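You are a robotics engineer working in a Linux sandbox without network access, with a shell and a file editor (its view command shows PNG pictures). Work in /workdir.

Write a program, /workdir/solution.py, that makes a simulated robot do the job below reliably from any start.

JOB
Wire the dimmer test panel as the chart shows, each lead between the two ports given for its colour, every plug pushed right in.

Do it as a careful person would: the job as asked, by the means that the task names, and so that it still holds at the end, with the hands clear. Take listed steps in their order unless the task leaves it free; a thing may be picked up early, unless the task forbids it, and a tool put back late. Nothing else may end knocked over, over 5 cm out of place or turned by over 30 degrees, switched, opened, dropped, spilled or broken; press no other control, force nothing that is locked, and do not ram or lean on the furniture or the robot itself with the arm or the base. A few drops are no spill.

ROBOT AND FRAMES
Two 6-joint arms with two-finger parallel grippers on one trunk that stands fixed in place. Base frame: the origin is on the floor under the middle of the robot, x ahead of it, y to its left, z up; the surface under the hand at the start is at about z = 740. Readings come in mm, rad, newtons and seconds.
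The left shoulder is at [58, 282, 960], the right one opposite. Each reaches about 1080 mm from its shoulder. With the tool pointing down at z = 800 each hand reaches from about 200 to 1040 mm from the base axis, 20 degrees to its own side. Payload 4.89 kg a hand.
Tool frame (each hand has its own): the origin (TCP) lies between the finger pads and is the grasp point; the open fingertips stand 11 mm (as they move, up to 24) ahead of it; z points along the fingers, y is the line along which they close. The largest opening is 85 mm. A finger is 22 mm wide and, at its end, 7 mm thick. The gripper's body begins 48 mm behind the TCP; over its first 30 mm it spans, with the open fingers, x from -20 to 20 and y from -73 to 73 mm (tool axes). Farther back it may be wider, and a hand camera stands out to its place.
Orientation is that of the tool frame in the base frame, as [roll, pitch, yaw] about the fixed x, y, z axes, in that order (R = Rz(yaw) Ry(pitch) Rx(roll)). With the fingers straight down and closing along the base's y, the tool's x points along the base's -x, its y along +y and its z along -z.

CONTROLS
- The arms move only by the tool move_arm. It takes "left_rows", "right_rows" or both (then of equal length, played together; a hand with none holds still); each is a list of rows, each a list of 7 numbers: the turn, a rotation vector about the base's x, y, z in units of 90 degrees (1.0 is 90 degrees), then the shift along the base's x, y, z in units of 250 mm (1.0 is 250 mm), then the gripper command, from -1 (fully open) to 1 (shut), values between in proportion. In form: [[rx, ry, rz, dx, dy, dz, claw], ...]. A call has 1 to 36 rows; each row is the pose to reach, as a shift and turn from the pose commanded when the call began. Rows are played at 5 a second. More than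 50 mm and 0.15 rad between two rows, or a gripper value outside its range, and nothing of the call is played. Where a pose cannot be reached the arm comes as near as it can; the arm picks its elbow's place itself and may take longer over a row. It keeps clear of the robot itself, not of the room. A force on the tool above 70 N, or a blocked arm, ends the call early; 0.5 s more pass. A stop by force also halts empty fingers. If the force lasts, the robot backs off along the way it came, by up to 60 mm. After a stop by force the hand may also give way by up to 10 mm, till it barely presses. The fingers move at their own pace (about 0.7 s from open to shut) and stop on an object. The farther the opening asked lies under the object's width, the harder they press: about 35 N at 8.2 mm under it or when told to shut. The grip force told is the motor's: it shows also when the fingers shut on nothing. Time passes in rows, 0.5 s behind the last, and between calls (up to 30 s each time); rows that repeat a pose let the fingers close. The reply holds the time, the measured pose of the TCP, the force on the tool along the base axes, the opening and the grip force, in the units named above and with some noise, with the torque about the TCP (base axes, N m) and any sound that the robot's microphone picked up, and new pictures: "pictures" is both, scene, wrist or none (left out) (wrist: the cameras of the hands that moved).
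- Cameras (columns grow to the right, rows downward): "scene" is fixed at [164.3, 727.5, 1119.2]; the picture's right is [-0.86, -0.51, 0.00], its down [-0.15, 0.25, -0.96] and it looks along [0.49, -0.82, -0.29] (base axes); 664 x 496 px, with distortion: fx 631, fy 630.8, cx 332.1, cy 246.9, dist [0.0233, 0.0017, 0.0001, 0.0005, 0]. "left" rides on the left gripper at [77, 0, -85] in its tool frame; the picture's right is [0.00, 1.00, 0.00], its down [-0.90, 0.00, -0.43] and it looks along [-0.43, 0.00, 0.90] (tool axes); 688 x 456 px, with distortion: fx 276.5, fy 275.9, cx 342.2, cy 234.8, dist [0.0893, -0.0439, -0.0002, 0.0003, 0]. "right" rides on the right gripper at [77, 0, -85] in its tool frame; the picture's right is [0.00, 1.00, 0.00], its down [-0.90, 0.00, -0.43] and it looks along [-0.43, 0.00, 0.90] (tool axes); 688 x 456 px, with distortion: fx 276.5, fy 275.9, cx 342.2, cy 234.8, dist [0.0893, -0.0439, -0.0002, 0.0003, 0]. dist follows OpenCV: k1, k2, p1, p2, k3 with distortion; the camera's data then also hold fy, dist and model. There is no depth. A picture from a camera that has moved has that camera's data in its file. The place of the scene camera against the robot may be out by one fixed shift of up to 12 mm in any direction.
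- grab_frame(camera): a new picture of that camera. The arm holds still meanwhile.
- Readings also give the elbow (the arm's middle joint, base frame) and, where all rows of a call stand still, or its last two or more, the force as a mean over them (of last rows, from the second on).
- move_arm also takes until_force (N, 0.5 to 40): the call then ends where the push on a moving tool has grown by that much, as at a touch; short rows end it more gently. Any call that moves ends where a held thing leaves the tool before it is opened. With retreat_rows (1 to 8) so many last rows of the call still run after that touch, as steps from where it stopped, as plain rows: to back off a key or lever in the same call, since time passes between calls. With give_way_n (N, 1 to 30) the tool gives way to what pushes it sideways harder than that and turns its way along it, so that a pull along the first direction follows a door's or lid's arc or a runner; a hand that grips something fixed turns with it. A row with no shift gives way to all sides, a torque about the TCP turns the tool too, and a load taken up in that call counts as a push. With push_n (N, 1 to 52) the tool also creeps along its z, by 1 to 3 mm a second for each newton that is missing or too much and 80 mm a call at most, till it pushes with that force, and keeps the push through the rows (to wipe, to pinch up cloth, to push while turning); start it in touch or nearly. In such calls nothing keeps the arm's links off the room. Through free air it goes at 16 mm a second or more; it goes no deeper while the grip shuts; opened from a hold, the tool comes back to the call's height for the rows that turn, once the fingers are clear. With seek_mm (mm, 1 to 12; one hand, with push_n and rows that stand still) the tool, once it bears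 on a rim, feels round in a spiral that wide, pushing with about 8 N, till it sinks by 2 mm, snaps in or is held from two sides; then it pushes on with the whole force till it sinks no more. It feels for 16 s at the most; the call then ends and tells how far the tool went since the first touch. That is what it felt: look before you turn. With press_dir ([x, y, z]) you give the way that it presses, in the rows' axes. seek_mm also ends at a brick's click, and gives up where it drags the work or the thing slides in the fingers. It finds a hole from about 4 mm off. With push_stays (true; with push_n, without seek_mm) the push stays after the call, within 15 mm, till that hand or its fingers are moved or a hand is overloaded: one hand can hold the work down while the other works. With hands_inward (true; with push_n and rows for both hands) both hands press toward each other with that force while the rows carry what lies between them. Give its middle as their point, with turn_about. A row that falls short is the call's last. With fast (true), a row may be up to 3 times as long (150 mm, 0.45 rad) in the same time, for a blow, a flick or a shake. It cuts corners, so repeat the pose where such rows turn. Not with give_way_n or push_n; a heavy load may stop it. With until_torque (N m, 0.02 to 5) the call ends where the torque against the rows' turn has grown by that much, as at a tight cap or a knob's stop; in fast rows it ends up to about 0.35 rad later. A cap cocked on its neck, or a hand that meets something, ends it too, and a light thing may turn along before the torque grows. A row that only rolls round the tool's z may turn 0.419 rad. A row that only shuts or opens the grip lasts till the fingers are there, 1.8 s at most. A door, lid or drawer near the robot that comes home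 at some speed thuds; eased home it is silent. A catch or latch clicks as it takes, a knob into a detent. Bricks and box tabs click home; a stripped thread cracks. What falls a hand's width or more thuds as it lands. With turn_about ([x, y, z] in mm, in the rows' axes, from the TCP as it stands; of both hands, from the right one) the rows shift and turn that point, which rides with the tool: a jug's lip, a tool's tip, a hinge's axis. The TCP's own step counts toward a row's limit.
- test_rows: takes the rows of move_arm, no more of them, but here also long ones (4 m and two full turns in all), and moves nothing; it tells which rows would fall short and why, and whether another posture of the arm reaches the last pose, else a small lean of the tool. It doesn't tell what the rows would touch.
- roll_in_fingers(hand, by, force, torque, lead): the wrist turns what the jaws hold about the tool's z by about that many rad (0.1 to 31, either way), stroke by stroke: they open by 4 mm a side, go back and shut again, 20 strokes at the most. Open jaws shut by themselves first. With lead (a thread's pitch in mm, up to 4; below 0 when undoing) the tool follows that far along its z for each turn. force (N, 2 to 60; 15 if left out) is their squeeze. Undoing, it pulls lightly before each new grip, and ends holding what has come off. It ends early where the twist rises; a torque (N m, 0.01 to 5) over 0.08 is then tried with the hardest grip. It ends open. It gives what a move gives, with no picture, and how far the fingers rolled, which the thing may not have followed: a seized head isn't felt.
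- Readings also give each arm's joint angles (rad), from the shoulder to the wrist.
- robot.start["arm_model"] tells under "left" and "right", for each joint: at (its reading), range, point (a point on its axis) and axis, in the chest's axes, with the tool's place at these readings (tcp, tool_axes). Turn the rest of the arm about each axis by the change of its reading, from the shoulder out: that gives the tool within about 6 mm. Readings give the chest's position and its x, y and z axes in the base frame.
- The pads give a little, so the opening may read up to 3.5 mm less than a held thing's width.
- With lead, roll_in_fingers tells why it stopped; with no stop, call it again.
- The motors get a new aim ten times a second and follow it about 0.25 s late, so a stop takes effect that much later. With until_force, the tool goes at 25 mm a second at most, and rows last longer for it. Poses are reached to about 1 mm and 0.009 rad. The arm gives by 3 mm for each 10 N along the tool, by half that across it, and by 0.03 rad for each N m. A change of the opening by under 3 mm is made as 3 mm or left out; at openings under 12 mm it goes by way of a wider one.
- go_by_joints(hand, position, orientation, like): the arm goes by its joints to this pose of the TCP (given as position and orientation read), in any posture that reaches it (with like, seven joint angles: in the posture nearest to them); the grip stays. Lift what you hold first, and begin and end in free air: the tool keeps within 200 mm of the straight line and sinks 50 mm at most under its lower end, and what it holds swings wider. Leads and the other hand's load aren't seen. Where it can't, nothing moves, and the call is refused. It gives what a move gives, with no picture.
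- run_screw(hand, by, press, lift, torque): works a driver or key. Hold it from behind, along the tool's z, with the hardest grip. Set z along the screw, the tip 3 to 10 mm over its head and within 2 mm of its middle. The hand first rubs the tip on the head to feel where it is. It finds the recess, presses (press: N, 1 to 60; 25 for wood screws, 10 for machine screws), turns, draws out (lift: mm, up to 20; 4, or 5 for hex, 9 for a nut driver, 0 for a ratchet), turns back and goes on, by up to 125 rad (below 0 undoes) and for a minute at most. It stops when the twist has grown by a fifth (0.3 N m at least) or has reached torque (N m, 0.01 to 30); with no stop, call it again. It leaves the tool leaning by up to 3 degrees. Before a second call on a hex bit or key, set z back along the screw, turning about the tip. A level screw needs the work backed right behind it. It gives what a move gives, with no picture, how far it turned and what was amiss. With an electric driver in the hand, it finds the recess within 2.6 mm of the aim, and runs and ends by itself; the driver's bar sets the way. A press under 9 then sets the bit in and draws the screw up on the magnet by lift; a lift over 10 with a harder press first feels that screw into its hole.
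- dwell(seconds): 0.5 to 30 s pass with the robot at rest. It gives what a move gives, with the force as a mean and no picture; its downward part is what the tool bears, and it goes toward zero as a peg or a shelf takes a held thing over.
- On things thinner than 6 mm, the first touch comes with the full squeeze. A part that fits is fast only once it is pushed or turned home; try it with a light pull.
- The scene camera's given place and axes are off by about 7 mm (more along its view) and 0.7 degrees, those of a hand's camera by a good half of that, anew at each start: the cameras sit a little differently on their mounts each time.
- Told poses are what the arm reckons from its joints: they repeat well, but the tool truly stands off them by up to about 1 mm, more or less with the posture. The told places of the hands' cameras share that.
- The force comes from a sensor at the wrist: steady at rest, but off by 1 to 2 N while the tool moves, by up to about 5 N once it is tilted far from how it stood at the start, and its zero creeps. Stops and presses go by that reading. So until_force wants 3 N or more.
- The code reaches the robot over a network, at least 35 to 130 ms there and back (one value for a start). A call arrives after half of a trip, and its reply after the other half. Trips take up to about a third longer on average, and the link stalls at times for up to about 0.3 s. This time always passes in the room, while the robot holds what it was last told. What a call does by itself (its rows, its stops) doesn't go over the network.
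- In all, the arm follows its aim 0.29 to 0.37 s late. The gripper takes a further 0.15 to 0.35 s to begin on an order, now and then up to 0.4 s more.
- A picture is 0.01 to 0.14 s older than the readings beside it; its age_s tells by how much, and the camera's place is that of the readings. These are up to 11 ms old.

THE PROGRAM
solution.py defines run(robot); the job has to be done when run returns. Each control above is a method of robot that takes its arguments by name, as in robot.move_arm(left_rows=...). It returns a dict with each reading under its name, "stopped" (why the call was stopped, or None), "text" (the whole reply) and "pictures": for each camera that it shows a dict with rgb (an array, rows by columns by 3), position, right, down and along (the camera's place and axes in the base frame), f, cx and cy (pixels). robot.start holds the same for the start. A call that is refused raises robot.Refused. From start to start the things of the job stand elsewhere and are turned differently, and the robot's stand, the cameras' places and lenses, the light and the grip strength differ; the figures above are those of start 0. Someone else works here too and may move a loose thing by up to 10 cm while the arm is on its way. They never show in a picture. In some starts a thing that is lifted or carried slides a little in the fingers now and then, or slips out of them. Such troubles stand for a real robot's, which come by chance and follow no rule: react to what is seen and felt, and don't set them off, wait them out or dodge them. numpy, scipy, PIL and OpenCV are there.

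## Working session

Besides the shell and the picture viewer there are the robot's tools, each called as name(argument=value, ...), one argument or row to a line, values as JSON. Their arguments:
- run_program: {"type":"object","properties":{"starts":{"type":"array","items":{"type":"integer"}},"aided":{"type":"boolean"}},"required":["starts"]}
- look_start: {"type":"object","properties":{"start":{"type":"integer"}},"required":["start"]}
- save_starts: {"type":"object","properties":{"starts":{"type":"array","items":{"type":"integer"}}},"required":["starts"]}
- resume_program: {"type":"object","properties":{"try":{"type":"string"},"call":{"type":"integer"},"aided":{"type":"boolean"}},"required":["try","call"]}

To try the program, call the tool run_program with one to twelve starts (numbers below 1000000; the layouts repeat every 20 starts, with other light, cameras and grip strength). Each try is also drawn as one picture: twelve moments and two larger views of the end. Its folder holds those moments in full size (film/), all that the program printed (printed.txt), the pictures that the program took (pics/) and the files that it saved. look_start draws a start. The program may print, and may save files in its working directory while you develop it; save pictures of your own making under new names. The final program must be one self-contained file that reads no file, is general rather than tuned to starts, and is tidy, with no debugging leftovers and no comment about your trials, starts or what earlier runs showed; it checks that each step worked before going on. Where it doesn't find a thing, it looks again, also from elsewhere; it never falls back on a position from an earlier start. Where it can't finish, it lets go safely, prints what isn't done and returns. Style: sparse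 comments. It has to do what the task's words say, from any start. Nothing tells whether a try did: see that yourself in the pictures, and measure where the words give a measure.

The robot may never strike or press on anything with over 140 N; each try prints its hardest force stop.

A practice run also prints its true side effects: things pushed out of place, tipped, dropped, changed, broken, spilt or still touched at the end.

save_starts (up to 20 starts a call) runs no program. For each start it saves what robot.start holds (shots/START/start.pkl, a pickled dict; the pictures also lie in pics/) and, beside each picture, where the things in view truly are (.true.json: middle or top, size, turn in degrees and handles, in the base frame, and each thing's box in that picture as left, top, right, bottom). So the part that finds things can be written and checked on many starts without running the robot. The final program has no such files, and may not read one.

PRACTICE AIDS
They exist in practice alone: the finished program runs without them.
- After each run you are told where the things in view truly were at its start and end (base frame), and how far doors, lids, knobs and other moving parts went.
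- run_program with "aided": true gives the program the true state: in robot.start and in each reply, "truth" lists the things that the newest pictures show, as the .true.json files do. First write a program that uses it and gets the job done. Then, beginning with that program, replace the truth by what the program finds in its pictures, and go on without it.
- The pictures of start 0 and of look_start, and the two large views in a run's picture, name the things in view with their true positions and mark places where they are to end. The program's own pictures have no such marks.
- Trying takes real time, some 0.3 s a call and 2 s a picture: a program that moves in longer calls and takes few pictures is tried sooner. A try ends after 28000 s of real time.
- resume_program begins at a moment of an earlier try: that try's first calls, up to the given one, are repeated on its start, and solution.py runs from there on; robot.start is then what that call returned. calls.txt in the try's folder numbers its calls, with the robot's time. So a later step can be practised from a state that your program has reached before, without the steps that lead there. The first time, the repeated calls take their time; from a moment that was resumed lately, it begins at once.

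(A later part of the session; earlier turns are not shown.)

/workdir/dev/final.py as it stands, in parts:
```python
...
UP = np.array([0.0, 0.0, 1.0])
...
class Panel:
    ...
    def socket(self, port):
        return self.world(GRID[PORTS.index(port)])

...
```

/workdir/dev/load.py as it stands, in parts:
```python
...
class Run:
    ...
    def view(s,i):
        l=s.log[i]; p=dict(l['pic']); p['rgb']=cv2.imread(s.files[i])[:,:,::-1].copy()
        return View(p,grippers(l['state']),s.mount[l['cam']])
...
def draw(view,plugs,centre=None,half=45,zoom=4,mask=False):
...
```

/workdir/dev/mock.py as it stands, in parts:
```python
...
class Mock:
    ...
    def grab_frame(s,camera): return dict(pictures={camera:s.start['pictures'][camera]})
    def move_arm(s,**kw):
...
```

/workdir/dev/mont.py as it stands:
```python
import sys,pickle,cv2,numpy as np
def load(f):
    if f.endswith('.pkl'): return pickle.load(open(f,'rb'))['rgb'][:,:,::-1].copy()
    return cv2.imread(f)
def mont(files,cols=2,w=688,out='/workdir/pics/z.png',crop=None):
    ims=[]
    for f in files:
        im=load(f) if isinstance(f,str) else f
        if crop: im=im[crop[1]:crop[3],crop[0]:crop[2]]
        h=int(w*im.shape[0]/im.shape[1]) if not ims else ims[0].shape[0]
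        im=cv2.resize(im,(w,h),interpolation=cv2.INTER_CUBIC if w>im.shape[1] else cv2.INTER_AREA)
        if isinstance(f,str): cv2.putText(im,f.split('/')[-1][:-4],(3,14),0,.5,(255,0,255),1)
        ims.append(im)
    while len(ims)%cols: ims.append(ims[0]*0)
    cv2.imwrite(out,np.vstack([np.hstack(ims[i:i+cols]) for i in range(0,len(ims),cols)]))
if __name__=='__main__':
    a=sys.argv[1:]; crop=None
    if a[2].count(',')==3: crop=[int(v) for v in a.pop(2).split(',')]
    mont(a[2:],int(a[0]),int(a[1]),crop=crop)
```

```bash
cd /workdir/dev; cat > tr.py <<'E'
import pickle,numpy as np,sys
np.set_printoptions(precision=1,suppress=True,linewidth=200)
d=pickle.load(open('/workdir/runs/'+sys.argv[1]+'/rec.pkl','rb')); h=sys.argv[2]
for t in d['trace']:
    if float(sys.argv[3])<t['clock']<float(sys.argv[4]): print(t['clock'],t[h+'_position'],np.degrees(t[h+'_orientation']),t[h+'_wrist_force'],t[h+'_grip_width'],t[h+'_grasp_force'])
E
python3 tr.py 009_start10 left 715 742; echo; python3 tr.py 009_start10 left 280 330; echo;  python3 tr.py 009_start1 right 500 580
```

```text
716.1 [600.4, 66.6, 823.4] [179.4  52.  179.3] [1.5, 4.5, 1.6] 11.7 38.8
717.6 [600.5, 66.4, 822.2] [179.5  52.  179.3] [0.5, 3.8, 3.0] 11.7 38.4
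719.2 [600.3, 66.4, 817.7] [179.5  52.1 179.4] [1.0, 3.7, 6.6] 11.7 39.3
720.8 [600.1, 66.4, 814.9] [179.6  52.6 179.5] [0.1, 3.9, 13.8] 11.7 39.2
722.3 [599.7, 66.6, 813.8] [179.7  53.  179.7] [-0.1, 4.6, 19.8] 11.7 38.7
723.9 [599.6, 66.6, 813.4] [179.8  53.1 179.7] [0.0, 4.2, 21.7] 11.7 38.5
725.4 [599.9, 66.6, 813.0] [179.8  53.2 179.7] [0.9, 4.3, 20.9] 11.7 38.5
727.0 [599.9, 66.5, 812.2] [179.8  53.2 179.7] [-0.6, 3.7, 23.5] 11.7 38.7
729.4 [600.0, 66.2, 812.4] [179.8  53.3 179.7] [0.8, 1.8, 2.7] 22.1 0.0
731.9 [525.4, 66.3, 839.8] [179.7  51.9 179.6] [0.8, 2.8, 0.1] 22.4 0.0
733.9 [525.4, 66.3, 839.8] [179.7  51.9 179.6] [0.9, 2.8, -0.2] 85.3 0.1
738.5 [491.5, 265.7, 853.0] [-179.9   11.8  104.9] [-0.4, -0.2, 0.9] 85.3 0.1
741.8 [456.6, 220.4, 853.4] [-179.9   11.8  179.9] [-0.1, 0.7, 0.3] 85.3 0.0

280.8 [554.0, 3.3, 827.7] [-179.7   50.5 -179.8] [0.2, 2.7, 1.5] 12.5 38.6
282.3 [555.0, 2.7, 827.9] [-179.7   50.5 -179.8] [0.2, 2.6, 1.3] 12.5 39.1
283.9 [554.6, 2.8, 823.8] [-179.8   50.5 -179.8] [-3.1, 4.0, 3.3] 12.5 38.9
285.4 [554.4, 2.8, 822.2] [-179.7   50.7 -179.7] [-0.8, 3.4, 5.2] 12.5 39.1
287.0 [554.5, 2.7, 821.6] [-179.9   50.7 -179.8] [-2.3, 5.1, 7.1] 12.5 38.7
288.5 [554.4, 2.7, 817.7] [-179.8   50.9 -179.7] [-2.7, 4.7, 11.5] 12.5 39.5
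290.0 [554.7, 2.8, 816.1] [-179.6   51.5 -179.4] [-2.5, 5.6, 18.3] 12.5 38.6
291.6 [554.6, 2.8, 815.5] [-179.4   51.7 -179.3] [-1.1, 3.9, 21.2] 12.5 38.9
293.1 [554.5, 2.8, 814.6] [-179.3   51.8 -179.2] [-0.8, 4.4, 23.0] 12.5 38.4
295.5 [554.5, 2.8, 814.6] [-179.3   51.8 -179.2] [0.6, 2.4, 1.3] 22.1 0.0
298.1 [566.2, 2.9, 852.1] [-179.9   44.9 -179.7] [0.4, 2.4, 0.5] 22.1 0.1
299.8 [566.2, 2.8, 852.1] [-179.9   44.9 -179.7] [-0.2, 2.5, 0.8] 6.0 0.4
301.6 [566.3, 2.6, 848.9] [-179.9   44.9 -179.7] [-0.4, 2.9, 1.3] 6.0 0.0
303.1 [566.2, 2.8, 842.9] [-179.9   44.9 -179.7] [0.2, 2.8, 1.5] 6.0 0.1
304.7 [566.1, 2.8, 839.4] [-179.9   45.1 -179.6] [0.4, 3.3, 6.7] 6.0 0.0
306.2 [566.2, 2.8, 839.2] [-179.8   45.6 -179.5] [0.2, 4.3, 17.8] 6.0 0.4
307.7 [566.8, 2.9, 838.4] [-179.7   46.  -179.4] [0.0, 5.0, 25.3] 6.0 0.7
309.3 [566.8, 2.9, 838.0] [-179.7   46.3 -179.6] [-1.3, 5.1, 29.7] 6.0 0.5
310.8 [566.6, 3.0, 837.5] [-179.7   46.5 -179.5] [-1.5, 5.8, 35.0] 6.5 0.7
312.4 [566.4, 3.2, 837.3] [-179.6   46.8 -179.4] [1.5, 6.6, 38.0] 6.5 1.2
313.9 [566.6, 3.3, 836.3] [-179.5   47.1 -179.2] [-2.1, 7.1, 48.0] 6.8 2.0
315.5 [566.6, 3.1, 836.2] [-179.6   47.3 -179.2] [-1.4, 9.0, 50.0] 6.8 2.5
318.0 [566.2, 2.7, 847.8] [-180.    44.9  180. ] [0.2, 2.7, -0.6] 6.0 0.3
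319.6 [566.2, 2.7, 847.8] [-180.   45. -180.] [0.1, 2.3, 0.5] 22.1 0.1
322.1 [493.8, 3.1, 887.9] [180.   44.9 179.9] [0.5, 1.8, 0.5] 22.1 0.1
324.1 [493.3, 3.0, 888.1] [ 180.    44.9 -180. ] [0.6, 2.0, 1.2] 84.8 0.0
328.0 [488.3, 187.8, 863.3] [-179.9   12.   105.2] [-0.6, -0.1, -0.4] 84.8 0.1

501.1 [553.4, -125.9, 826.9] [179.9  51.9 179.7] [1.4, 0.9, 0.6] 12.5 33.1
502.6 [553.8, -125.2, 827.1] [179.9  51.9 179.7] [1.4, 0.7, 0.6] 12.5 32.7
504.1 [554.0, -125.3, 822.5] [179.8  51.9 179.6] [0.2, 1.6, 1.6] 12.5 32.8
505.7 [553.8, -125.5, 819.7] [179.8  52.1 179.6] [1.4, 1.9, 3.2] 12.5 33.0
507.2 [553.9, -125.6, 816.2] [179.8  52.3 179.6] [1.3, 1.1, 7.8] 12.5 32.8
508.7 [553.5, -125.5, 813.5] [179.6  52.9 179.4] [1.4, 1.1, 16.5] 12.5 32.6
510.3 [553.6, -125.7, 813.0] [179.5  53.3 179.2] [1.5, 0.3, 21.8] 12.5 32.6
512.6 [553.6, -125.8, 813.1] [179.5  53.3 179.1] [1.7, 1.3, 0.9] 22.0 0.0
515.1 [564.8, -125.8, 852.0] [ 180.    45.3 -180. ] [1.5, 0.9, 0.1] 22.0 0.0
516.9 [564.9, -125.8, 852.0] [179.6  44.9 179.8] [1.3, 0.9, 0.4] 8.0 0.1
518.6 [565.0, -125.7, 848.7] [179.6  44.9 179.8] [1.5, 0.6, 0.8] 8.0 0.3
520.1 [564.8, -125.9, 842.6] [179.6  44.9 179.8] [1.5, 1.2, 0.7] 8.0 0.0
522.3 [565.4, -125.8, 838.6] [-179.8   45.2 -179.9] [0.9, 0.8, 5.1] 7.6 0.0
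523.8 [565.5, -125.5, 837.7] [179.7  45.7 179.6] [1.5, 0.3, 16.8] 5.2 0.1
525.3 [565.7, -125.4, 836.9] [179.7  46.  179.6] [0.6, -0.5, 25.5] 5.6 0.0
526.9 [565.7, -125.4, 836.8] [179.7  46.1 179.6] [0.3, -0.3, 28.4] 5.6 0.1
528.4 [565.7, -125.2, 836.5] [179.7  46.6 179.5] [0.3, -1.2, 36.4] 6.0 0.0
529.9 [565.6, -125.4, 836.4] [179.5  46.7 179.4] [1.0, 0.4, 38.4] 6.0 0.1
531.5 [565.2, -125.1, 834.6] [179.8  47.  179.5] [-1.5, -1.6, 46.1] 6.0 0.1
533.0 [564.8, -125.0, 834.5] [179.8  47.2 179.5] [-1.7, -2.1, 50.1] 6.0 0.1
535.5 [565.4, -125.5, 847.5] [-180.    44.9  179.9] [1.4, 1.0, 0.2] 6.0 0.0
537.0 [565.4, -125.5, 847.5] [-180.    44.9  179.9] [1.7, 1.1, 0.1] 22.0 0.1
539.6 [492.4, -125.7, 887.8] [-180.    44.9  179.9] [1.8, 0.6, 0.5] 22.0 0.0
541.3 [492.4, -125.7, 887.9] [-180.    44.9  179.9] [1.8, 0.8, 0.3] 85.3 0.1
545.3 [488.1, -310.5, 863.4] [ 179.9   12.2 -105.1] [0.7, 0.4, 0.1] 85.3 0.1
548.6 [453.2, -265.4, 863.2] [180.   12.2 180. ] [0.3, 0.0, -0.4] 85.3 0.1
551.9 [487.7, -220.5, 862.6] [-179.9   12.3  105. ] [-1.3, -0.3, -1.0] 85.3 0.1
555.4 [487.7, -220.5, 862.7] [-179.9   12.3  105. ] [-0.8, 0.0, -1.2] 26.0 0.1
560.6 [520.7, -187.5, 833.0] [-180.    -9.9 -119. ] [-1.2, -0.4, -0.7] 26.0 0.1
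563.2 [517.1, -194.7, 788.5] [-179.9   -9.4 -118.5] [-0.6, 0.3, -0.8] 26.0 0.1
564.7 [517.1, -194.6, 788.6] [-179.9   -9.4 -118.5] [-1.0, 0.5, -0.6] 12.0 32.9
570.7 [473.3, -83.9, 821.4] [140.4  42.6 158.9] [2.9, 1.2, 1.9] 11.6 33.4
574.9 [473.5, -84.1, 821.4] [140.4  42.6 158.9] [3.0, 1.4, 2.6] 11.6 32.6
576.4 [473.5, -83.7, 821.3] [140.4  42.6 158.9] [3.1, 1.4, 1.9] 11.6 32.7
```

```bash
cd /workdir/runs; python3 - <<'E'
import re
for s in (1,3,10,15,17,19):
    print('==',s); seq=[]; presses=[]
    for l in open(f'009_start{s}/log.txt'):
        if '(1,0),' in l and 'TROUBLE' in l: break
        m=re.match(r'\s+p \[([-\d.]+), ([-\d.]+), ([-\d.]+)\] \[([-\d.]+), ([-\d.]+), ([-\d.]+)\]',l)
        if m: seq.append(f"{float(m[3])-800:.1f}/{float(m[6]):.0f}")
        if 'snap' in l: seq.append('SNAP')
        m=re.search(r'press\(.*\) -> \((.*)\)',l)
        if m: presses.append(m[1])
        m=re.search(r'(insert|push_home)\((\w+),(\(\d,\d\)).* -> (\w+)',l)
        if m: print(m[1][:4],m[2][0],m[3],m[4][0],presses[-1],' '.join(seq[-6:])); seq=[]; presses=[]
E
```

```text
== 1
inse r (0,0) T -13.8,22.1 20.3/4 15.4/8 11.5/11 SNAP 9.9/16 9.6/23
inse r (1,2) T -13.8,21.4 12.2/19 11.7/22 SNAP 8.2/18 7.8/21 7.7/23
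inse l (0,2) T -12.9,21.2 20.5/4 16.5/7 SNAP 11.5/10 11.3/18 11.1/22
inse l (1,4) T -13.6,21.8 17.2/7 14.9/14 SNAP 10.7/13 10.4/20 10.3/22
inse r (0,4) F -10.8,21.2 22.5/2 19.7/3 16.2/8 13.5/16 13.0/22
push r (0,4) T 25.3,49.3 36.8/28 36.5/36 36.4/38 SNAP 34.6/46 34.5/50
inse r (1,3) F -10.3,21.4 20.1/4 19.8/5 15.4/8 13.5/18 12.6/21 12.4/22
push r (1,3) T 25.4,27.4 42.9/1 39.2/6 38.9/18 SNAP 35.0/18 34.8/28
inse l (0,3) T -14.1,22.8 17.3/6 SNAP 11.8/9 11.4/16 11.1/21 10.9/23
inse l (1,1) F -9.2,21.6 23.9/1 21.8/6 17.8/10 16.3/18 15.7/22
push l (1,1) T 25.6,26.9 40.1/7 39.0/18 SNAP 35.8/19 35.7/24 35.6/27
inse l (0,1) T -14.0,22.5 16.6/6 SNAP 10.8/8 10.4/14 10.2/18 9.8/22
== 3
inse r (0,0) T -13.2,22.7 17.5/8 16.0/13 SNAP 11.9/13 11.7/18 11.7/20
inse r (1,2) T -13.0,22.3 17.6/5 SNAP 11.7/7 11.5/14 11.3/18 11.2/20
inse l (0,2) F -11.0,22.3 20.7/7 16.7/9 13.9/18 13.3/23 13.1/24 12.8/25
push l (0,2) T 25.4,37.1 36.9/26 36.7/27 36.5/29 SNAP 34.9/36 34.8/40
inse l (1,4) T -13.5,21.8 11.8/20 11.1/23 SNAP 8.4/19 7.0/23 7.0/25
inse r (0,4) T -13.4,23.0 21.3/1 17.0/6 SNAP 12.4/7 11.6/18 11.5/21
inse r (1,3) T -13.3,21.9 22.2/3 18.0/6 15.9/15 SNAP 12.1/12 11.9/20
inse l (0,3) T -13.8,21.7 21.3/4 17.0/7 13.7/12 SNAP 10.8/18 10.6/24
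inse l (1,1) T -13.7,22.6 14.7/16 13.4/22 SNAP 11.6/24 11.6/25 11.4/26
inse l (0,1) T -13.9,23.1 21.6/6 16.9/10 SNAP 12.3/14 11.1/20 10.9/26
== 10
inse r (0,0) T -14.1,23.0 18.3/5 16.1/11 SNAP 12.0/12 11.6/17 11.5/21
inse r (1,2) T -13.9,22.5 17.7/5 SNAP 13.0/7 12.1/16 12.1/18 12.0/20
inse l (0,2) F -10.3,21.7 22.2/5 21.6/7 17.7/12 16.1/18 15.5/21 14.6/23
push l (0,2) T 26.7,48.7 38.0/30 37.5/35 37.3/38 SNAP 36.3/48 36.2/50
inse r (1,4) T -13.2,23.8 20.6/2 16.4/7 SNAP 11.9/10 10.8/15 10.6/22
inse r (0,4) T -13.9,23.5 19.0/7 16.9/14 SNAP 14.0/14 12.6/17 12.5/22
inse r (1,3) T -13.8,22.2 16.4/15 15.4/19 SNAP 11.7/15 11.3/18 11.2/20
inse l (0,3) T -13.3,22.0 21.5/5 17.5/8 SNAP 12.7/12 11.6/19 11.5/23
inse l (1,1) T -13.4,22.5 14.9/14 13.8/20 13.4/22 SNAP 13.0/21 12.2/24
inse l (0,1) T -14.0,21.2 17.5/11 15.6/18 13.3/17 SNAP 11.5/20 11.5/22
== 15
inse r (0,0) T -14.4,22.4 16.5/8 SNAP 11.1/11 10.9/17 10.7/23 10.4/24
inse l (1,2) T -14.1,21.1 18.7/9 16.5/17 SNAP 13.3/16 12.3/21 12.2/22
inse l (0,2) F -14.7,22.8 16.9/15 15.4/22 14.0/22 12.5/22 12.0/23 11.7/25
push l (0,2) T 26.3,50.3 SNAP 37.4/35 36.9/38 36.1/48 36.0/48 35.9/52
inse r (1,4) T -13.4,21.7 16.6/14 15.4/19 12.6/19 SNAP 10.6/21 10.6/24
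inse r (0,4) T -15.1,21.3 17.8/10 16.3/18 SNAP 11.4/16 11.1/23 10.2/23
inse r (1,3) T -14.2,21.1 18.2/10 15.9/17 SNAP 11.9/17 11.5/21 11.4/23
inse l (0,3) F -15.4,21.4 18.8/7 SNAP 13.6/8 13.1/17 12.2/20 11.0/21
push l (0,3) T 26.0,48.8 36.1/22 36.0/28 35.9/37 35.8/39 35.5/48 35.5/50
inse l (1,1) T -13.8,22.1 17.0/10 15.2/17 SNAP 12.0/16 10.6/19 10.4/22
inse l (0,1) T -13.0,21.5 25.1/1 22.0/3 18.4/8 SNAP 14.0/12 13.0/22
== 17
inse r (0,0) T -13.6,22.6 18.7/9 16.1/17 SNAP 12.4/16 12.2/23 12.0/25
inse r (1,2) T -13.9,22.4 23.7/4 18.9/8 15.0/12 SNAP 13.0/18 12.7/24
inse l (0,2) T -13.2,23.0 17.2/13 15.7/21 SNAP 11.5/16 11.3/22 11.0/26
inse l (1,4) T -12.9,21.1 19.6/6 16.7/12 SNAP 12.1/14 11.2/19 10.9/24
inse r (0,4) F -10.9,21.3 23.6/4 22.7/6 18.4/10 16.6/20 15.8/22 14.6/24
push r (0,4) T 24.6,27.6 44.0/2 39.2/5 38.7/18 SNAP 35.4/21 35.2/29
inse r (1,3) T -13.9,21.8 17.0/10 15.0/19 SNAP 11.6/17 10.4/22 10.3/24
inse l (0,3) T -13.6,21.7 16.0/20 15.1/23 SNAP 11.1/18 10.9/22 10.8/24
inse l (1,1) F -11.1,22.2 22.1/8 17.9/12 15.8/21 15.3/23 14.2/23 13.9/25
push l (1,1) T 25.4,26.3 38.4/6 38.0/17 SNAP 36.3/24 35.3/27 34.9/28
inse l (0,1) T -13.0,21.9 20.5/6 15.8/11 SNAP 10.9/12 10.7/22 10.6/24
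== 19
inse r (0,0) T -13.6,22.7 21.6/3 17.8/6 SNAP 12.9/7 12.0/18 11.6/21
inse r (1,2) T -12.9,22.0 16.3/5 SNAP 11.3/9 11.0/17 10.8/19 10.4/21
inse l (0,2) F -13.0,21.4 23.8/2 20.1/2 15.6/6 13.3/12 12.1/20 11.7/22
push l (0,2) F 27.3,48.3 38.2/14 37.2/23 SNAP 36.8/26 36.5/36 36.7/48
push l (0,2) T 25.6,39.0 36.8/23 36.8/25 36.7/27 35.9/34 35.4/35 35.1/38
inse r (1,4) F -15.4,21.6 14.6/20 11.5/15 SNAP 9.9/18 8.9/20 8.6/20
push r (1,4) T 25.1,26.1 43.0/-0 36.8/0 34.8/8 34.5/21 34.4/25
inse r (0,4) T -13.4,23.6 21.6/2 17.7/6 SNAP 12.6/9 12.2/20 11.9/22
inse r (1,3) T -15.2,22.0 13.6/19 11.2/15 SNAP 9.2/17 8.7/20 7.8/21
inse l (0,3) F -16.4,23.1 SNAP 11.8/14 10.4/19 9.9/21 9.3/20 8.6/23
push l (0,3) T 25.4,27.6 43.1/0 37.1/-0 35.4/10 35.0/20 35.1/25 35.0/27
inse l (1,1) T -14.6,22.1 17.3/8 15.3/15 SNAP 11.9/15 10.6/19 10.3/22
inse l (0,1) F -11.4,21.5 23.8/2 21.9/3 17.3/7 15.4/16 14.5/20 13.9/21
push l (0,1) T 25.9,26.7 42.5/0 40.0/7 39.8/19 SNAP 35.7/18 35.5/26
```

```bash
cd /workdir; grep -E " (315\.5|727\.0) s" runs/009_start10/calls.txt; cat > solution.py <<'E'
import numpy as np
np.set_printoptions(precision=1,suppress=True,linewidth=200)
def run(robot):
    clock=robot.start['clock']; colour='yellow' if clock<500 else 'white'; at=np.array([575,3,791] if clock<500 else [621,67,791])
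    def go(tag,shift,width,rows=2,look=True):
        claw=1-2*width/85
        r=robot.move_arm(left_rows=[[0,0,0,*(np.array(shift)*min(1,(k+1)/rows)/250),claw] for k in range(rows+3)])
        t=''
        if look:
            T=[t for t in robot.grab_frame(camera='scene')['truth'] if t['name']==colour+' test plug']
            if T: t=min(T,key=lambda t:np.linalg.norm(at-t['centre'])); t=(t['centre'],t.get('tilt'))
        print(tag,r['left_position'],r['left_wrist_force'],r['left_grip_width'],r['left_grasp_force'],t,'SNAP' if 'snap' in r['text'] else '',r['stopped'] or '')
        return r
    if clock<500:
        go('load',[0,0,0],7)
        for d in (8,6,4,3,2,2,3,4): go('up',[0,0,d],7)
        go('open',[0,0,0],22)
        go('back',[-21,0,21],22); go('back',[-52,0,19],22,4); go('open',[0,0,0],85)
        go('in',[0,0,0],22,look=False); go('in',[52,0,-19],22,4,look=False); go('in',[21,0,-21],22,look=False); go('shut',[0,0,0],9)
        for k in range(16):
            r=go('down',[0,0,-2.5 if k else -6],9)
            if r['left_wrist_force'][2]>48: break
        for k in range(12):
            r=go('up',[0,0,3],9)
            if r['left_wrist_force'][2]<2: break
        go('open',[0,0,0],22); go('back',[-21,0,21],22)
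    else:
        go('load',[0,0,0],0)
        go('open',[0,0,0],22)
        for k in range(3): go('back',[-7.9,0,6.2],22)
        for k in range(4): go('back',[-13,0,4.7],22)
        go('open',[0,0,0],85)
E
```

```text
148 315.5 s move_arm
330 727.0 s move_arm
```

resume_program(
  try="009_start10",
  call=148,
  aided=true,
)

```text
start 10: the program ran to its end; ended at 392 s after 77 calls; force stops 0; side effects: none; picture: runs/010_start10/film.png
truly, at the start (base frame, mm): black test lead middle [524.0, 307.0, 754.0]; black test plug middle [502.0, 214.0, 757.0], turned 171.0 degrees; black test plug middle [546.0, 214.0, 757.0], turned 4.0 degrees; red test lead middle [564.0, -301.0, 754.0]; red test plug middle [542.0, -208.0, 757.0], turned 15.0 degrees; red test plug middle [586.0, -208.0, 757.0], turned 168.0 degrees; yellow test lead middle [724.0, 307.0, 754.0]; yellow test plug middle [702.0, 214.0, 757.0], turned 173.0 degrees; yellow test plug middle [746.0, 214.0, 757.0], turned 6.0 degrees; blue test lead middle [684.0, -301.0, 754.0]; blue test plug middle [662.0, -208.0, 757.0], turned 14.0 degrees; blue test plug middle [706.0, -208.0, 757.0], turned 16.0 degrees; white test lead middle [624.0, 307.0, 754.0]; white test plug middle [602.0, 214.0, 757.0], turned 171.0 degrees; white test plug middle [646.0, 214.0, 757.0], turned 4.0 degrees; dimmer test panel middle [639.0, 3.0, 788.0], turned -90.0 degrees
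truly, at the end (base frame, mm): black test lead middle [524.0, 307.0, 754.0]; black test plug middle [502.0, 214.0, 757.0], turned 122.0 degrees; black test plug middle [546.0, 214.0, 757.0], turned 91.0 degrees; red test lead middle [617.0, 63.0, 822.0]; red test plug middle [575.0, 131.0, 791.0], turned 179.0 degrees; red test plug middle [621.0, 3.0, 791.0], turned 116.0 degrees; yellow test lead middle [587.0, -2.0, 807.0]; yellow test plug middle [575.0, 3.0, 793.0], turned 1.0 degrees; yellow test plug middle [509.0, 76.0, 762.0], turned 17.0 degrees; blue test lead middle [684.0, -301.0, 754.0]; blue test plug middle [662.0, -208.0, 757.0], turned 6.0 degrees; white test lead middle [624.0, 307.0, 754.0]; white test plug middle [602.0, 214.0, 757.0], turned 28.0 degrees; white test plug middle [646.0, 214.0, 757.0], turned 4.0 degrees; dimmer test panel middle [639.0, 3.0, 788.0], turned -90.0 degrees; teal project board middle [624.0, 3.0, 745.0], turned -90.0 degrees
0.0, 2.4, 2.1] 6.0 0.1 ([575.0, 3.0, 793.0], 2)  
up [566.6, 2.7, 841.3] [0.4, 2.7, 0.4] 6.0 0.2 ([575.0, 3.0, 793.0], 2)  
up [566.5, 3.0, 844.9] [0.1, 2.6, -0.1] 6.0 0.8 ([575.0, 3.0, 793.0], 2)  
open [566.5, 3.0, 844.9] [0.3, 2.7, 0.3] 22.1 0.2 ([575.0, 3.0, 793.0], 2)  
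back [545.6, 2.7, 865.9] [0.7, 2.3, 1.4] 22.1 0.1 ([575.0, 3.0, 793.0], 2)  
back [493.2, 2.7, 884.9] [0.9, 2.5, 0.7] 22.1 0.1 ([575.0, 3.0, 793.0], 2)  
open [493.2, 2.7, 884.9] [0.8, 2.2, 0.9] 85.3 0.0 ([575.0, 3.0, 793.0], 2)  
in [493.2, 2.7, 884.9] [0.9, 2.5, 0.5] 22.4 0.1   
in [544.9, 3.0, 866.4] [-0.8, 3.4, 1.4] 22.4 0.2   
in [565.6, 3.0, 844.9] [0.4, 1.8, 0.9] 22.4 0.0   
shut [565.6, 3.0, 844.9] [0.2, 2.2, 0.9] 8.3 0.1 ([575.0, 3.0, 793.0], 2)  
down [566.1, 2.7, 838.8] [0.4, 2.7, 1.0] 8.8 0.1 ([575.0, 3.0, 793.0], 2)  
down [566.1, 2.6, 837.4] [0.6, 2.6, 3.2] 8.8 0.3 ([575.0, 3.0, 793.0], 2)  
down [566.0, 2.6, 837.2] [0.3, 2.8, 7.7] 8.8 0.4 ([575.0, 3.0, 793.0], 2)  
down [565.9, 2.6, 837.0] [0.2, 3.5, 14.4] 8.8 1.0 ([575.0, 3.0, 793.0], 2)  
down [565.8, 2.7, 836.9] [-0.3, 4.0, 18.4] 8.8 0.7 ([575.0, 3.0, 793.0], 2)  
down [565.5, 2.9, 837.2] [-0.5, 3.9, 22.3] 8.8 0.8 ([575.0, 3.0, 793.0], 2)  
down [565.4, 2.9, 837.1] [-0.8, 4.8, 28.3] 8.8 0.5 ([575.0, 3.0, 793.0], 2)  
down [565.4, 3.0, 836.9] [-1.4, 5.0, 32.0] 8.8 1.0 ([575.0, 3.0, 793.0], 3)  
down [565.5, 2.8, 836.3] [-1.6, 5.9, 38.7] 8.8 1.3 ([575.0, 3.0, 793.0], 3)  
down [565.5, 3.0, 836.1] [-1.4, 6.3, 43.5] 9.1 1.6 ([575.0, 3.0, 793.0], 3)  
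down [565.4, 3.0, 835.8] [-1.6, 7.1, 47.6] 9.6 2.0 ([575.0, 3.0, 793.0], 3)  
down [565.4, 3.1, 835.4] [-1.7, 7.5, 51.8] 9.9 2.6 ([575.0, 3.0, 793.0], 3)  
up [565.5, 3.0, 835.4] [-1.6, 6.6, 46.4] 9.6 2.2 ([575.0, 3.0, 793.0], 3)  
up [565.6, 3.0, 835.6] [-1.4, 5.7, 39.5] 9.1 2.0 ([575.0, 3.0, 793.0], 3)  
up [565.7, 3.0, 835.8] [-1.4, 5.0, 35.0] 9.1 1.8 ([575.0, 3.0, 793.0], 3)  
up [565.8, 2.7, 836.3] [-1.1, 4.7, 29.0] 8.8 0.6 ([575.0, 3.0, 793.0], 3)  
up [565.9, 2.6, 836.4] [-0.3, 3.7, 22.5] 8.8 0.6 ([575.0, 3.0, 793.0], 3)  
up [565.9, 2.6, 836.6] [0.3, 3.7, 16.8] 8.8 0.4 ([575.0, 3.0, 793.0], 3)  
up [566.0, 2.6, 836.8] [0.6, 3.2, 10.3] 8.8 0.6 ([575.0, 3.0, 793.0], 3)  
up [566.2, 2.6, 837.0] [1.5, 3.0, 4.3] 8.8 0.7 ([575.0, 3.0, 793.0], 3)  
up [565.9, 2.6, 838.3] [-0.1, 2.5, 0.6] 8.8 0.0 ([575.0, 3.0, 793.0], 2)  
open [565.9, 2.6, 838.3] [0.1, 2.2, 0.9] 21.6 0.0 ([575.0, 3.0, 793.0], 2)  
back [545.5, 2.6, 859.8] [-0.2, 1.2, 1.5] 21.6 0.0 ([575.0, 3.0, 793.0], 2)
```

resume_program(
  try="009_start10",
  call=330,
  aided=true,
)

```text
start 10: the program ran to its end; ended at 747 s after 20 calls; force stops 0; side effects: none; picture: runs/011_start10/film.png
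truly, at the start (base frame, mm): black test lead middle [524.0, 307.0, 754.0]; black test plug middle [502.0, 214.0, 757.0], turned 171.0 degrees; black test plug middle [546.0, 214.0, 757.0], turned 4.0 degrees; red test lead middle [564.0, -301.0, 754.0]; red test plug middle [542.0, -208.0, 757.0], turned 15.0 degrees; red test plug middle [586.0, -208.0, 757.0], turned 168.0 degrees; yellow test lead middle [724.0, 307.0, 754.0]; yellow test plug middle [702.0, 214.0, 757.0], turned 173.0 degrees; yellow test plug middle [746.0, 214.0, 757.0], turned 6.0 degrees; blue test lead middle [684.0, -301.0, 754.0]; blue test plug middle [662.0, -208.0, 757.0], turned 14.0 degrees; blue test plug middle [706.0, -208.0, 757.0], turned 16.0 degrees; white test lead middle [624.0, 307.0, 754.0]; white test plug middle [602.0, 214.0, 757.0], turned 171.0 degrees; white test plug middle [646.0, 214.0, 757.0], turned 4.0 degrees; dimmer test panel middle [639.0, 3.0, 788.0], turned -90.0 degrees
truly, at the end (base frame, mm): black test lead middle [524.0, 307.0, 754.0]; black test plug middle [502.0, 214.0, 757.0], turned 2.0 degrees; black test plug middle [546.0, 214.0, 757.0], turned 15.0 degrees; red test lead middle [612.0, 67.0, 821.0]; red test plug middle [575.0, 131.0, 791.0], turned -179.0 degrees; red test plug middle [621.0, 3.0, 791.0], turned 117.0 degrees; yellow test lead middle [631.0, -53.0, 863.0]; yellow test plug middle [575.0, 3.0, 794.0], turned -6.0 degrees; yellow test plug middle [621.0, -125.0, 791.0], turned 27.0 degrees; blue test lead middle [626.0, -103.0, 873.0]; blue test plug middle [575.0, -125.0, 791.0], turned 176.0 degrees; blue test plug middle [621.0, -61.0, 791.0], turned 125.0 degrees; white test lead middle [605.0, 2.0, 876.0];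 white test plug middle [575.0, -61.0, 791.0], turned 5.0 degrees; white test plug middle [621.0, 67.0, 795.0], turned -158.0 degrees; teal project board middle [624.0, 3.0, 745.0], turned -90.0 degrees
load [599.8, 66.4, 812.1] [-0.6, 3.9, 23.1] 11.7 38.8 ([621.0, 67.0, 792.0], 2)  
open [599.9, 66.1, 812.3] [0.8, 0.9, 1.6] 22.1 0.0 ([621.0, 67.0, 795.0], 1)  
back [594.2, 65.9, 811.5] [5.8, 1.0, 8.7] 22.1 0.1 ([621.0, 67.0, 795.0], 1)  
back [585.2, 66.5, 814.8] [2.1, 2.4, 1.0] 22.4 0.1 ([621.0, 67.0, 795.0], 1)  
back [576.5, 66.7, 821.1] [0.3, 3.3, 0.9] 22.4 0.0 ([621.0, 67.0, 795.0], 1)  
back [564.0, 66.5, 825.5] [0.0, 2.5, 0.6] 22.4 0.1 ([621.0, 67.0, 795.0], 1)  
back [550.5, 66.1, 830.3] [0.3, 2.4, 0.5] 22.4 0.1 ([621.0, 67.0, 795.0], 1)  
back [537.5, 66.6, 835.0] [0.5, 3.0, 0.2] 22.4 0.0 ([621.0, 67.0, 795.0], 1)  
back [524.9, 66.6, 839.5] [0.7, 3.0, 0.7] 22.4 0.0 ([621.0, 67.0, 795.0], 1)  
open [524.9, 66.6, 839.5] [0.3, 2.9, 0.7] 85.3 0.1 ([621.0, 67.0, 795.0], 1)
```

```bash
cd /workdir; head -8 runs/010_start10/printed.txt; ls runs/010_start10 runs/010_start10/film runs/011_start10/film; ls runs/010_start10/pics | head -5; sed -n '/insert(left,(0,2)/,/carry/p' runs/009_start10/log.txt | grep -v "   p " | cut -c1-120 | head
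```

```text
load [566.5, 2.9, 836.3] [-1.1, 8.9, 49.4] 6.8 2.7 ([576.0, 3.0, 792.0], 3)  
up [566.7, 3.0, 836.5] [-0.2, 7.9, 35.1] 6.5 2.1 ([576.0, 3.0, 792.0], 3)  
up [566.9, 3.0, 836.7] [0.6, 6.7, 22.5] 6.5 1.8 ([576.0, 3.0, 792.0], 3)  
up [566.9, 3.1, 837.0] [1.1, 4.8, 14.3] 6.5 1.6 ([576.0, 3.0, 793.0], 2)  
up [566.9, 2.9, 837.2] [1.1, 4.3, 8.1] 6.5 0.8 ([576.0, 3.0, 793.0], 2)  
up [566.8, 2.7, 837.5] [0.7, 3.8, 4.0] 6.0 0.0 ([575.0, 3.0, 793.0], 2)  
up [567.1, 2.7, 837.7] [0.0, 2.4, 2.1] 6.0 0.1 ([575.0, 3.0, 793.0], 2)  
up [566.6, 2.7, 841.3] [0.4, 2.7, 0.4] 6.0 0.2 ([575.0, 3.0, 793.0], 2)  
runs/010_start10:
calls.txt
film
film.png
pics
printed.txt
solution.py

runs/010_start10/film:
00_0s.png
01_52s.png
02_118s.png
03_215s.png
04_319s.png
05_334s.png
06_355s.png
07_362s.png
08_369s.png
09_378s.png
10_386s.png
11_392s.png

runs/011_start10/film:
00_314s.png
01_352s.png
02_418s.png
03_467s.png
04_525s.png
05_617s.png
06_686s.png
07_732s.png
08_736s.png
09_739s.png
10_745s.png
11_747s.png
183_scene.json
183_scene.png
185_scene.json
185_scene.png
187_scene.json
293s c124-135 p37-37 insert(left,(0,2),180.0,((0,0))) -> False
309s c139-144 p37-37 press(left,[11.   0.  24.2],22.3,26,1.3) -> (28.3,28.4)
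312s c144-146 p37-37 press(left,[11.   0.  24.2],22.3,36,1.3) -> (27.7,36.7)
   [heard: snap] 313.9
316s c146-148 p37-37 press(left,[11.   0.  24.2],22.3,48,1.3) -> (26.7,48.7)
320s c136-150 p37-37 push_home(left,(0,2),180.0) -> True
322s c118-151 p36-37 plug_in(left,yellow,(0,2)) -> None
335s c158-158 p40-40 spot(views,yellow,[500.8 142.7 766.8],(140,140)) -> 1
     yellow [508.9  76.3 762.5] h125 t60 s1.00 err[-0.1  0.3  0.5] T60
335s c158-158 p40-40 plan_grasp(left,yellow,[508.9  76.3 762.5] h125 t60 s1.00) -> (-15,50,7.5,26)
```

View /workdir/runs/011_start10/film.png

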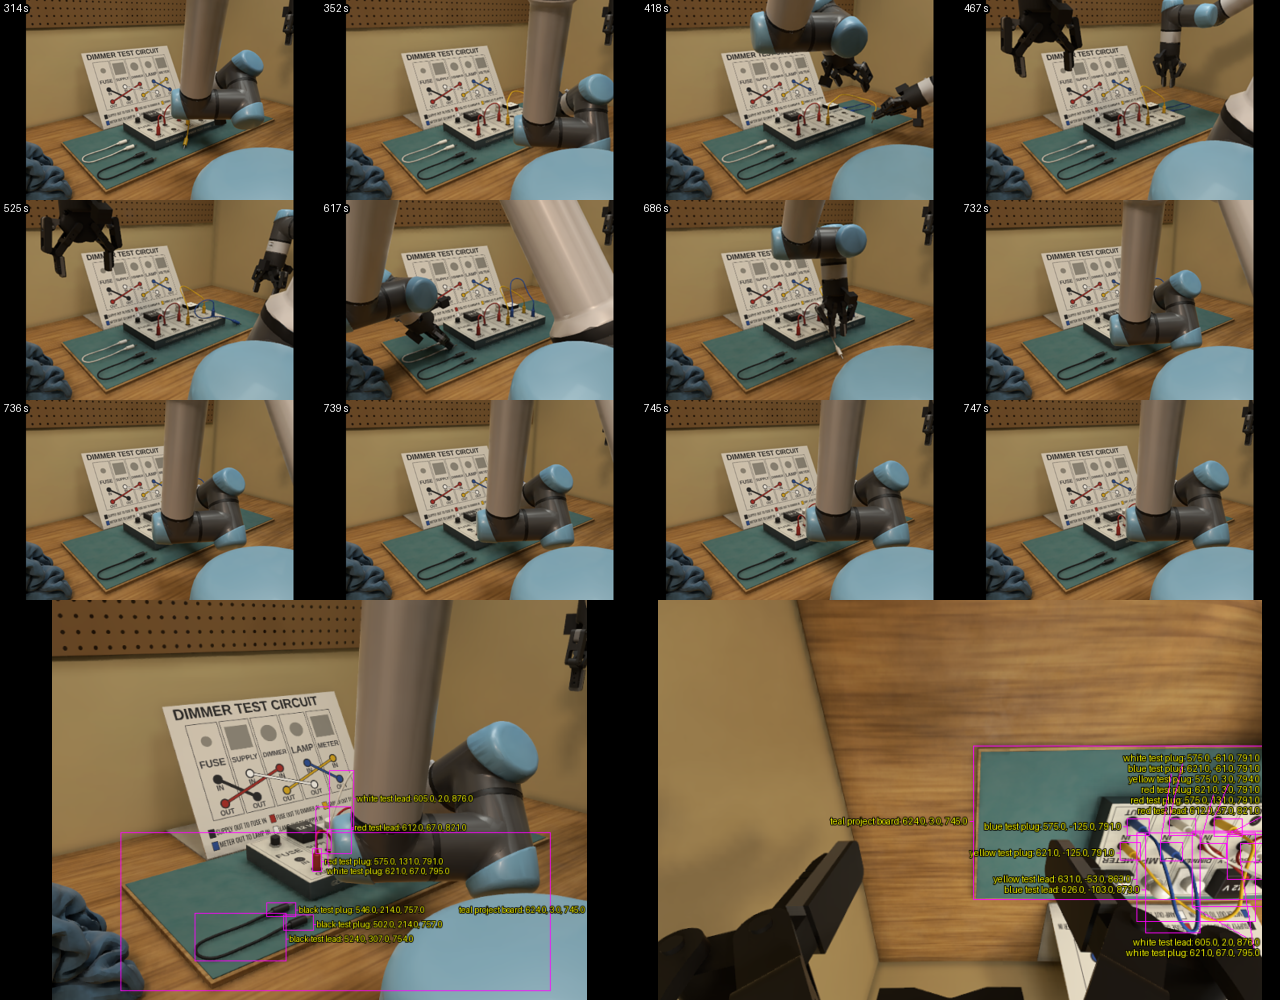

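```bash
cd /workdir/dev; cat > e5.py <<'E'
exec(open('load.py').read())
ims=[]
for name,idx,port in (('009_start10',(37,38,39,41,42,43),(0,2)),('009_start10',(67,68,69,70,72,73),(1,1))):
    R=Run(name)
    for i in idx:
        v=R.view(i); im=draw(v,[],R.panel.socket(port)+10*UP,half=50,zoom=4); cv2.putText(im,str(i),(5,20),0,.7,(0,255,0),2); ims.append(im)
cv2.imwrite('/tmp/a.png',np.vstack([np.hstack(ims[k:k+4]) for k in (0,4,8)]))
E
python3 e5.py
```

```text
(no output)
```

View /tmp/a.png

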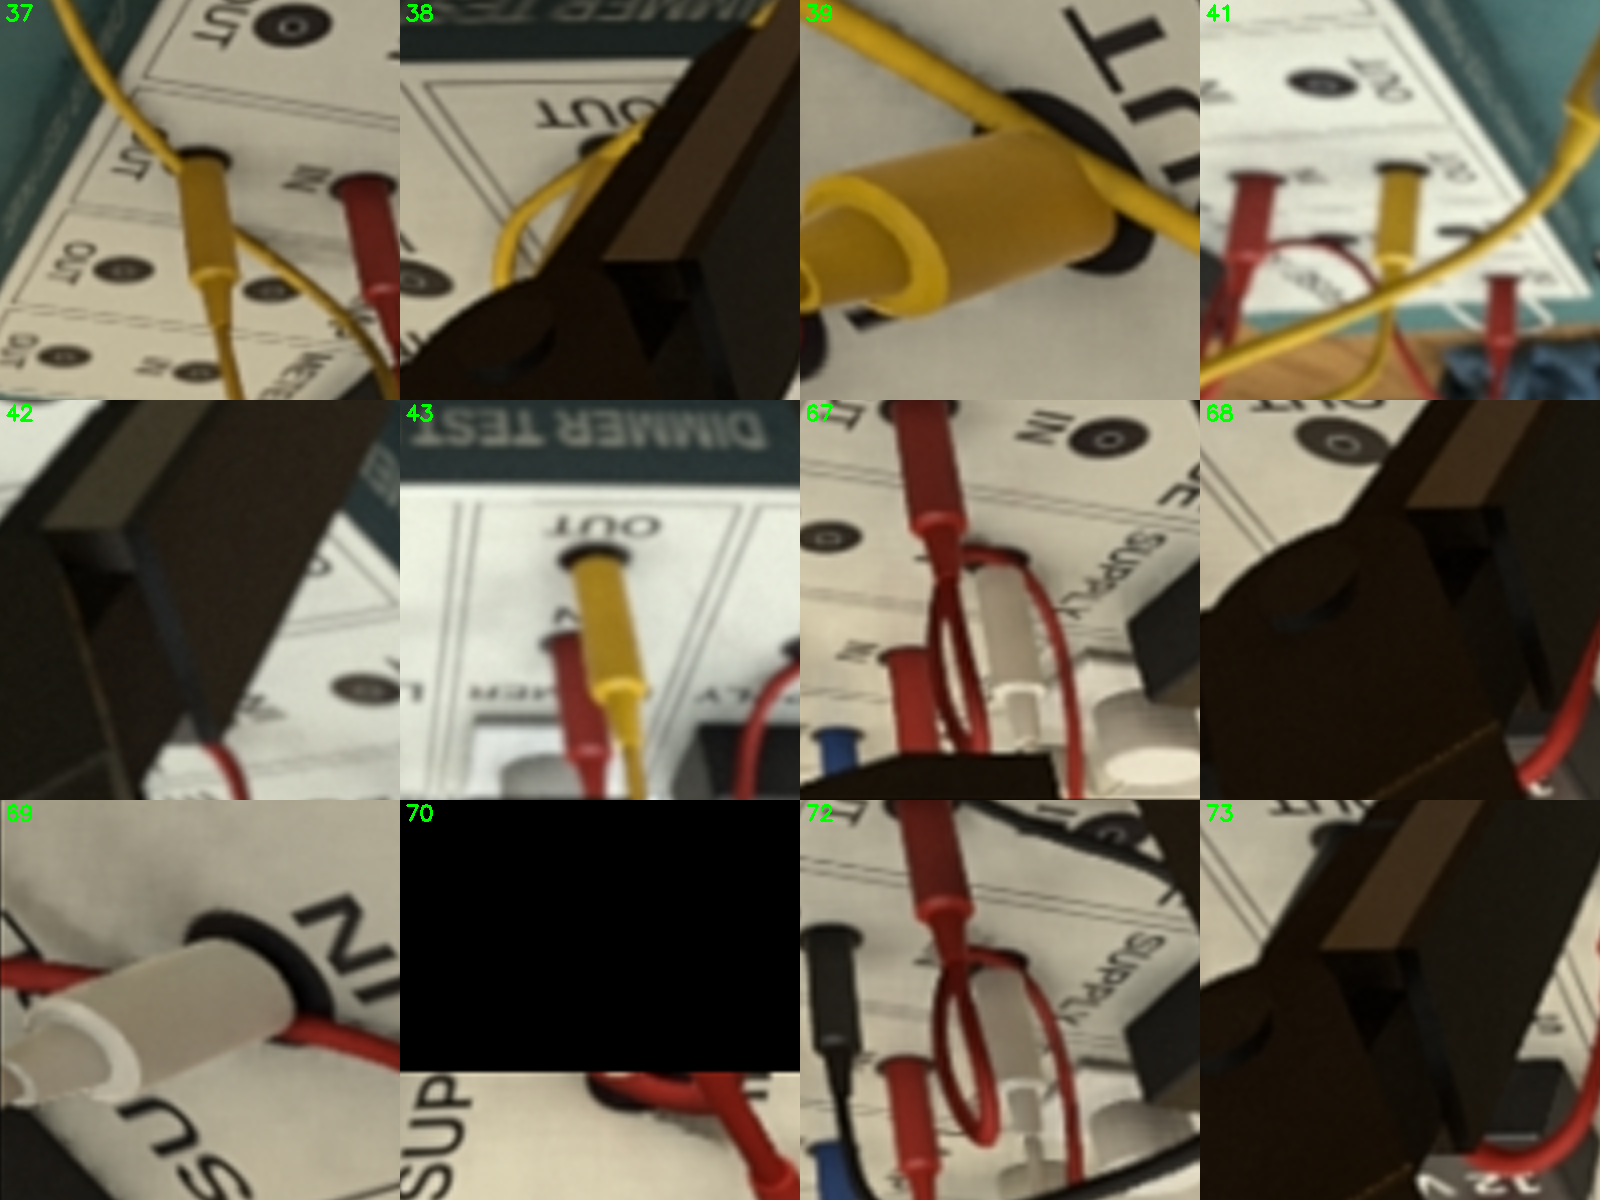

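```bash
cd /workdir/dev; cat > e6.py <<'E'
exec(open('load.py').read())
for name in sys.argv[1:]:
    R=Run(name); ims=[]
    for n in R.notes:
        if n['kind']=='measure' and len(ims)<9:
            im=cv2.imread(R.files[n['n']-1])[::-1,::-1].copy()[60:,80:608]; cv2.putText(im,f"{n['n']-1} {n['colour']} {n['hand']}",(5,20),0,.7,(0,255,0),2); ims.append(im)
    cv2.imwrite('/tmp/a.png',np.vstack([np.hstack(ims[k:k+3]) for k in (0,3,6)]))
E
python3 e6.py 009_start3
```

```text
(no output)
```

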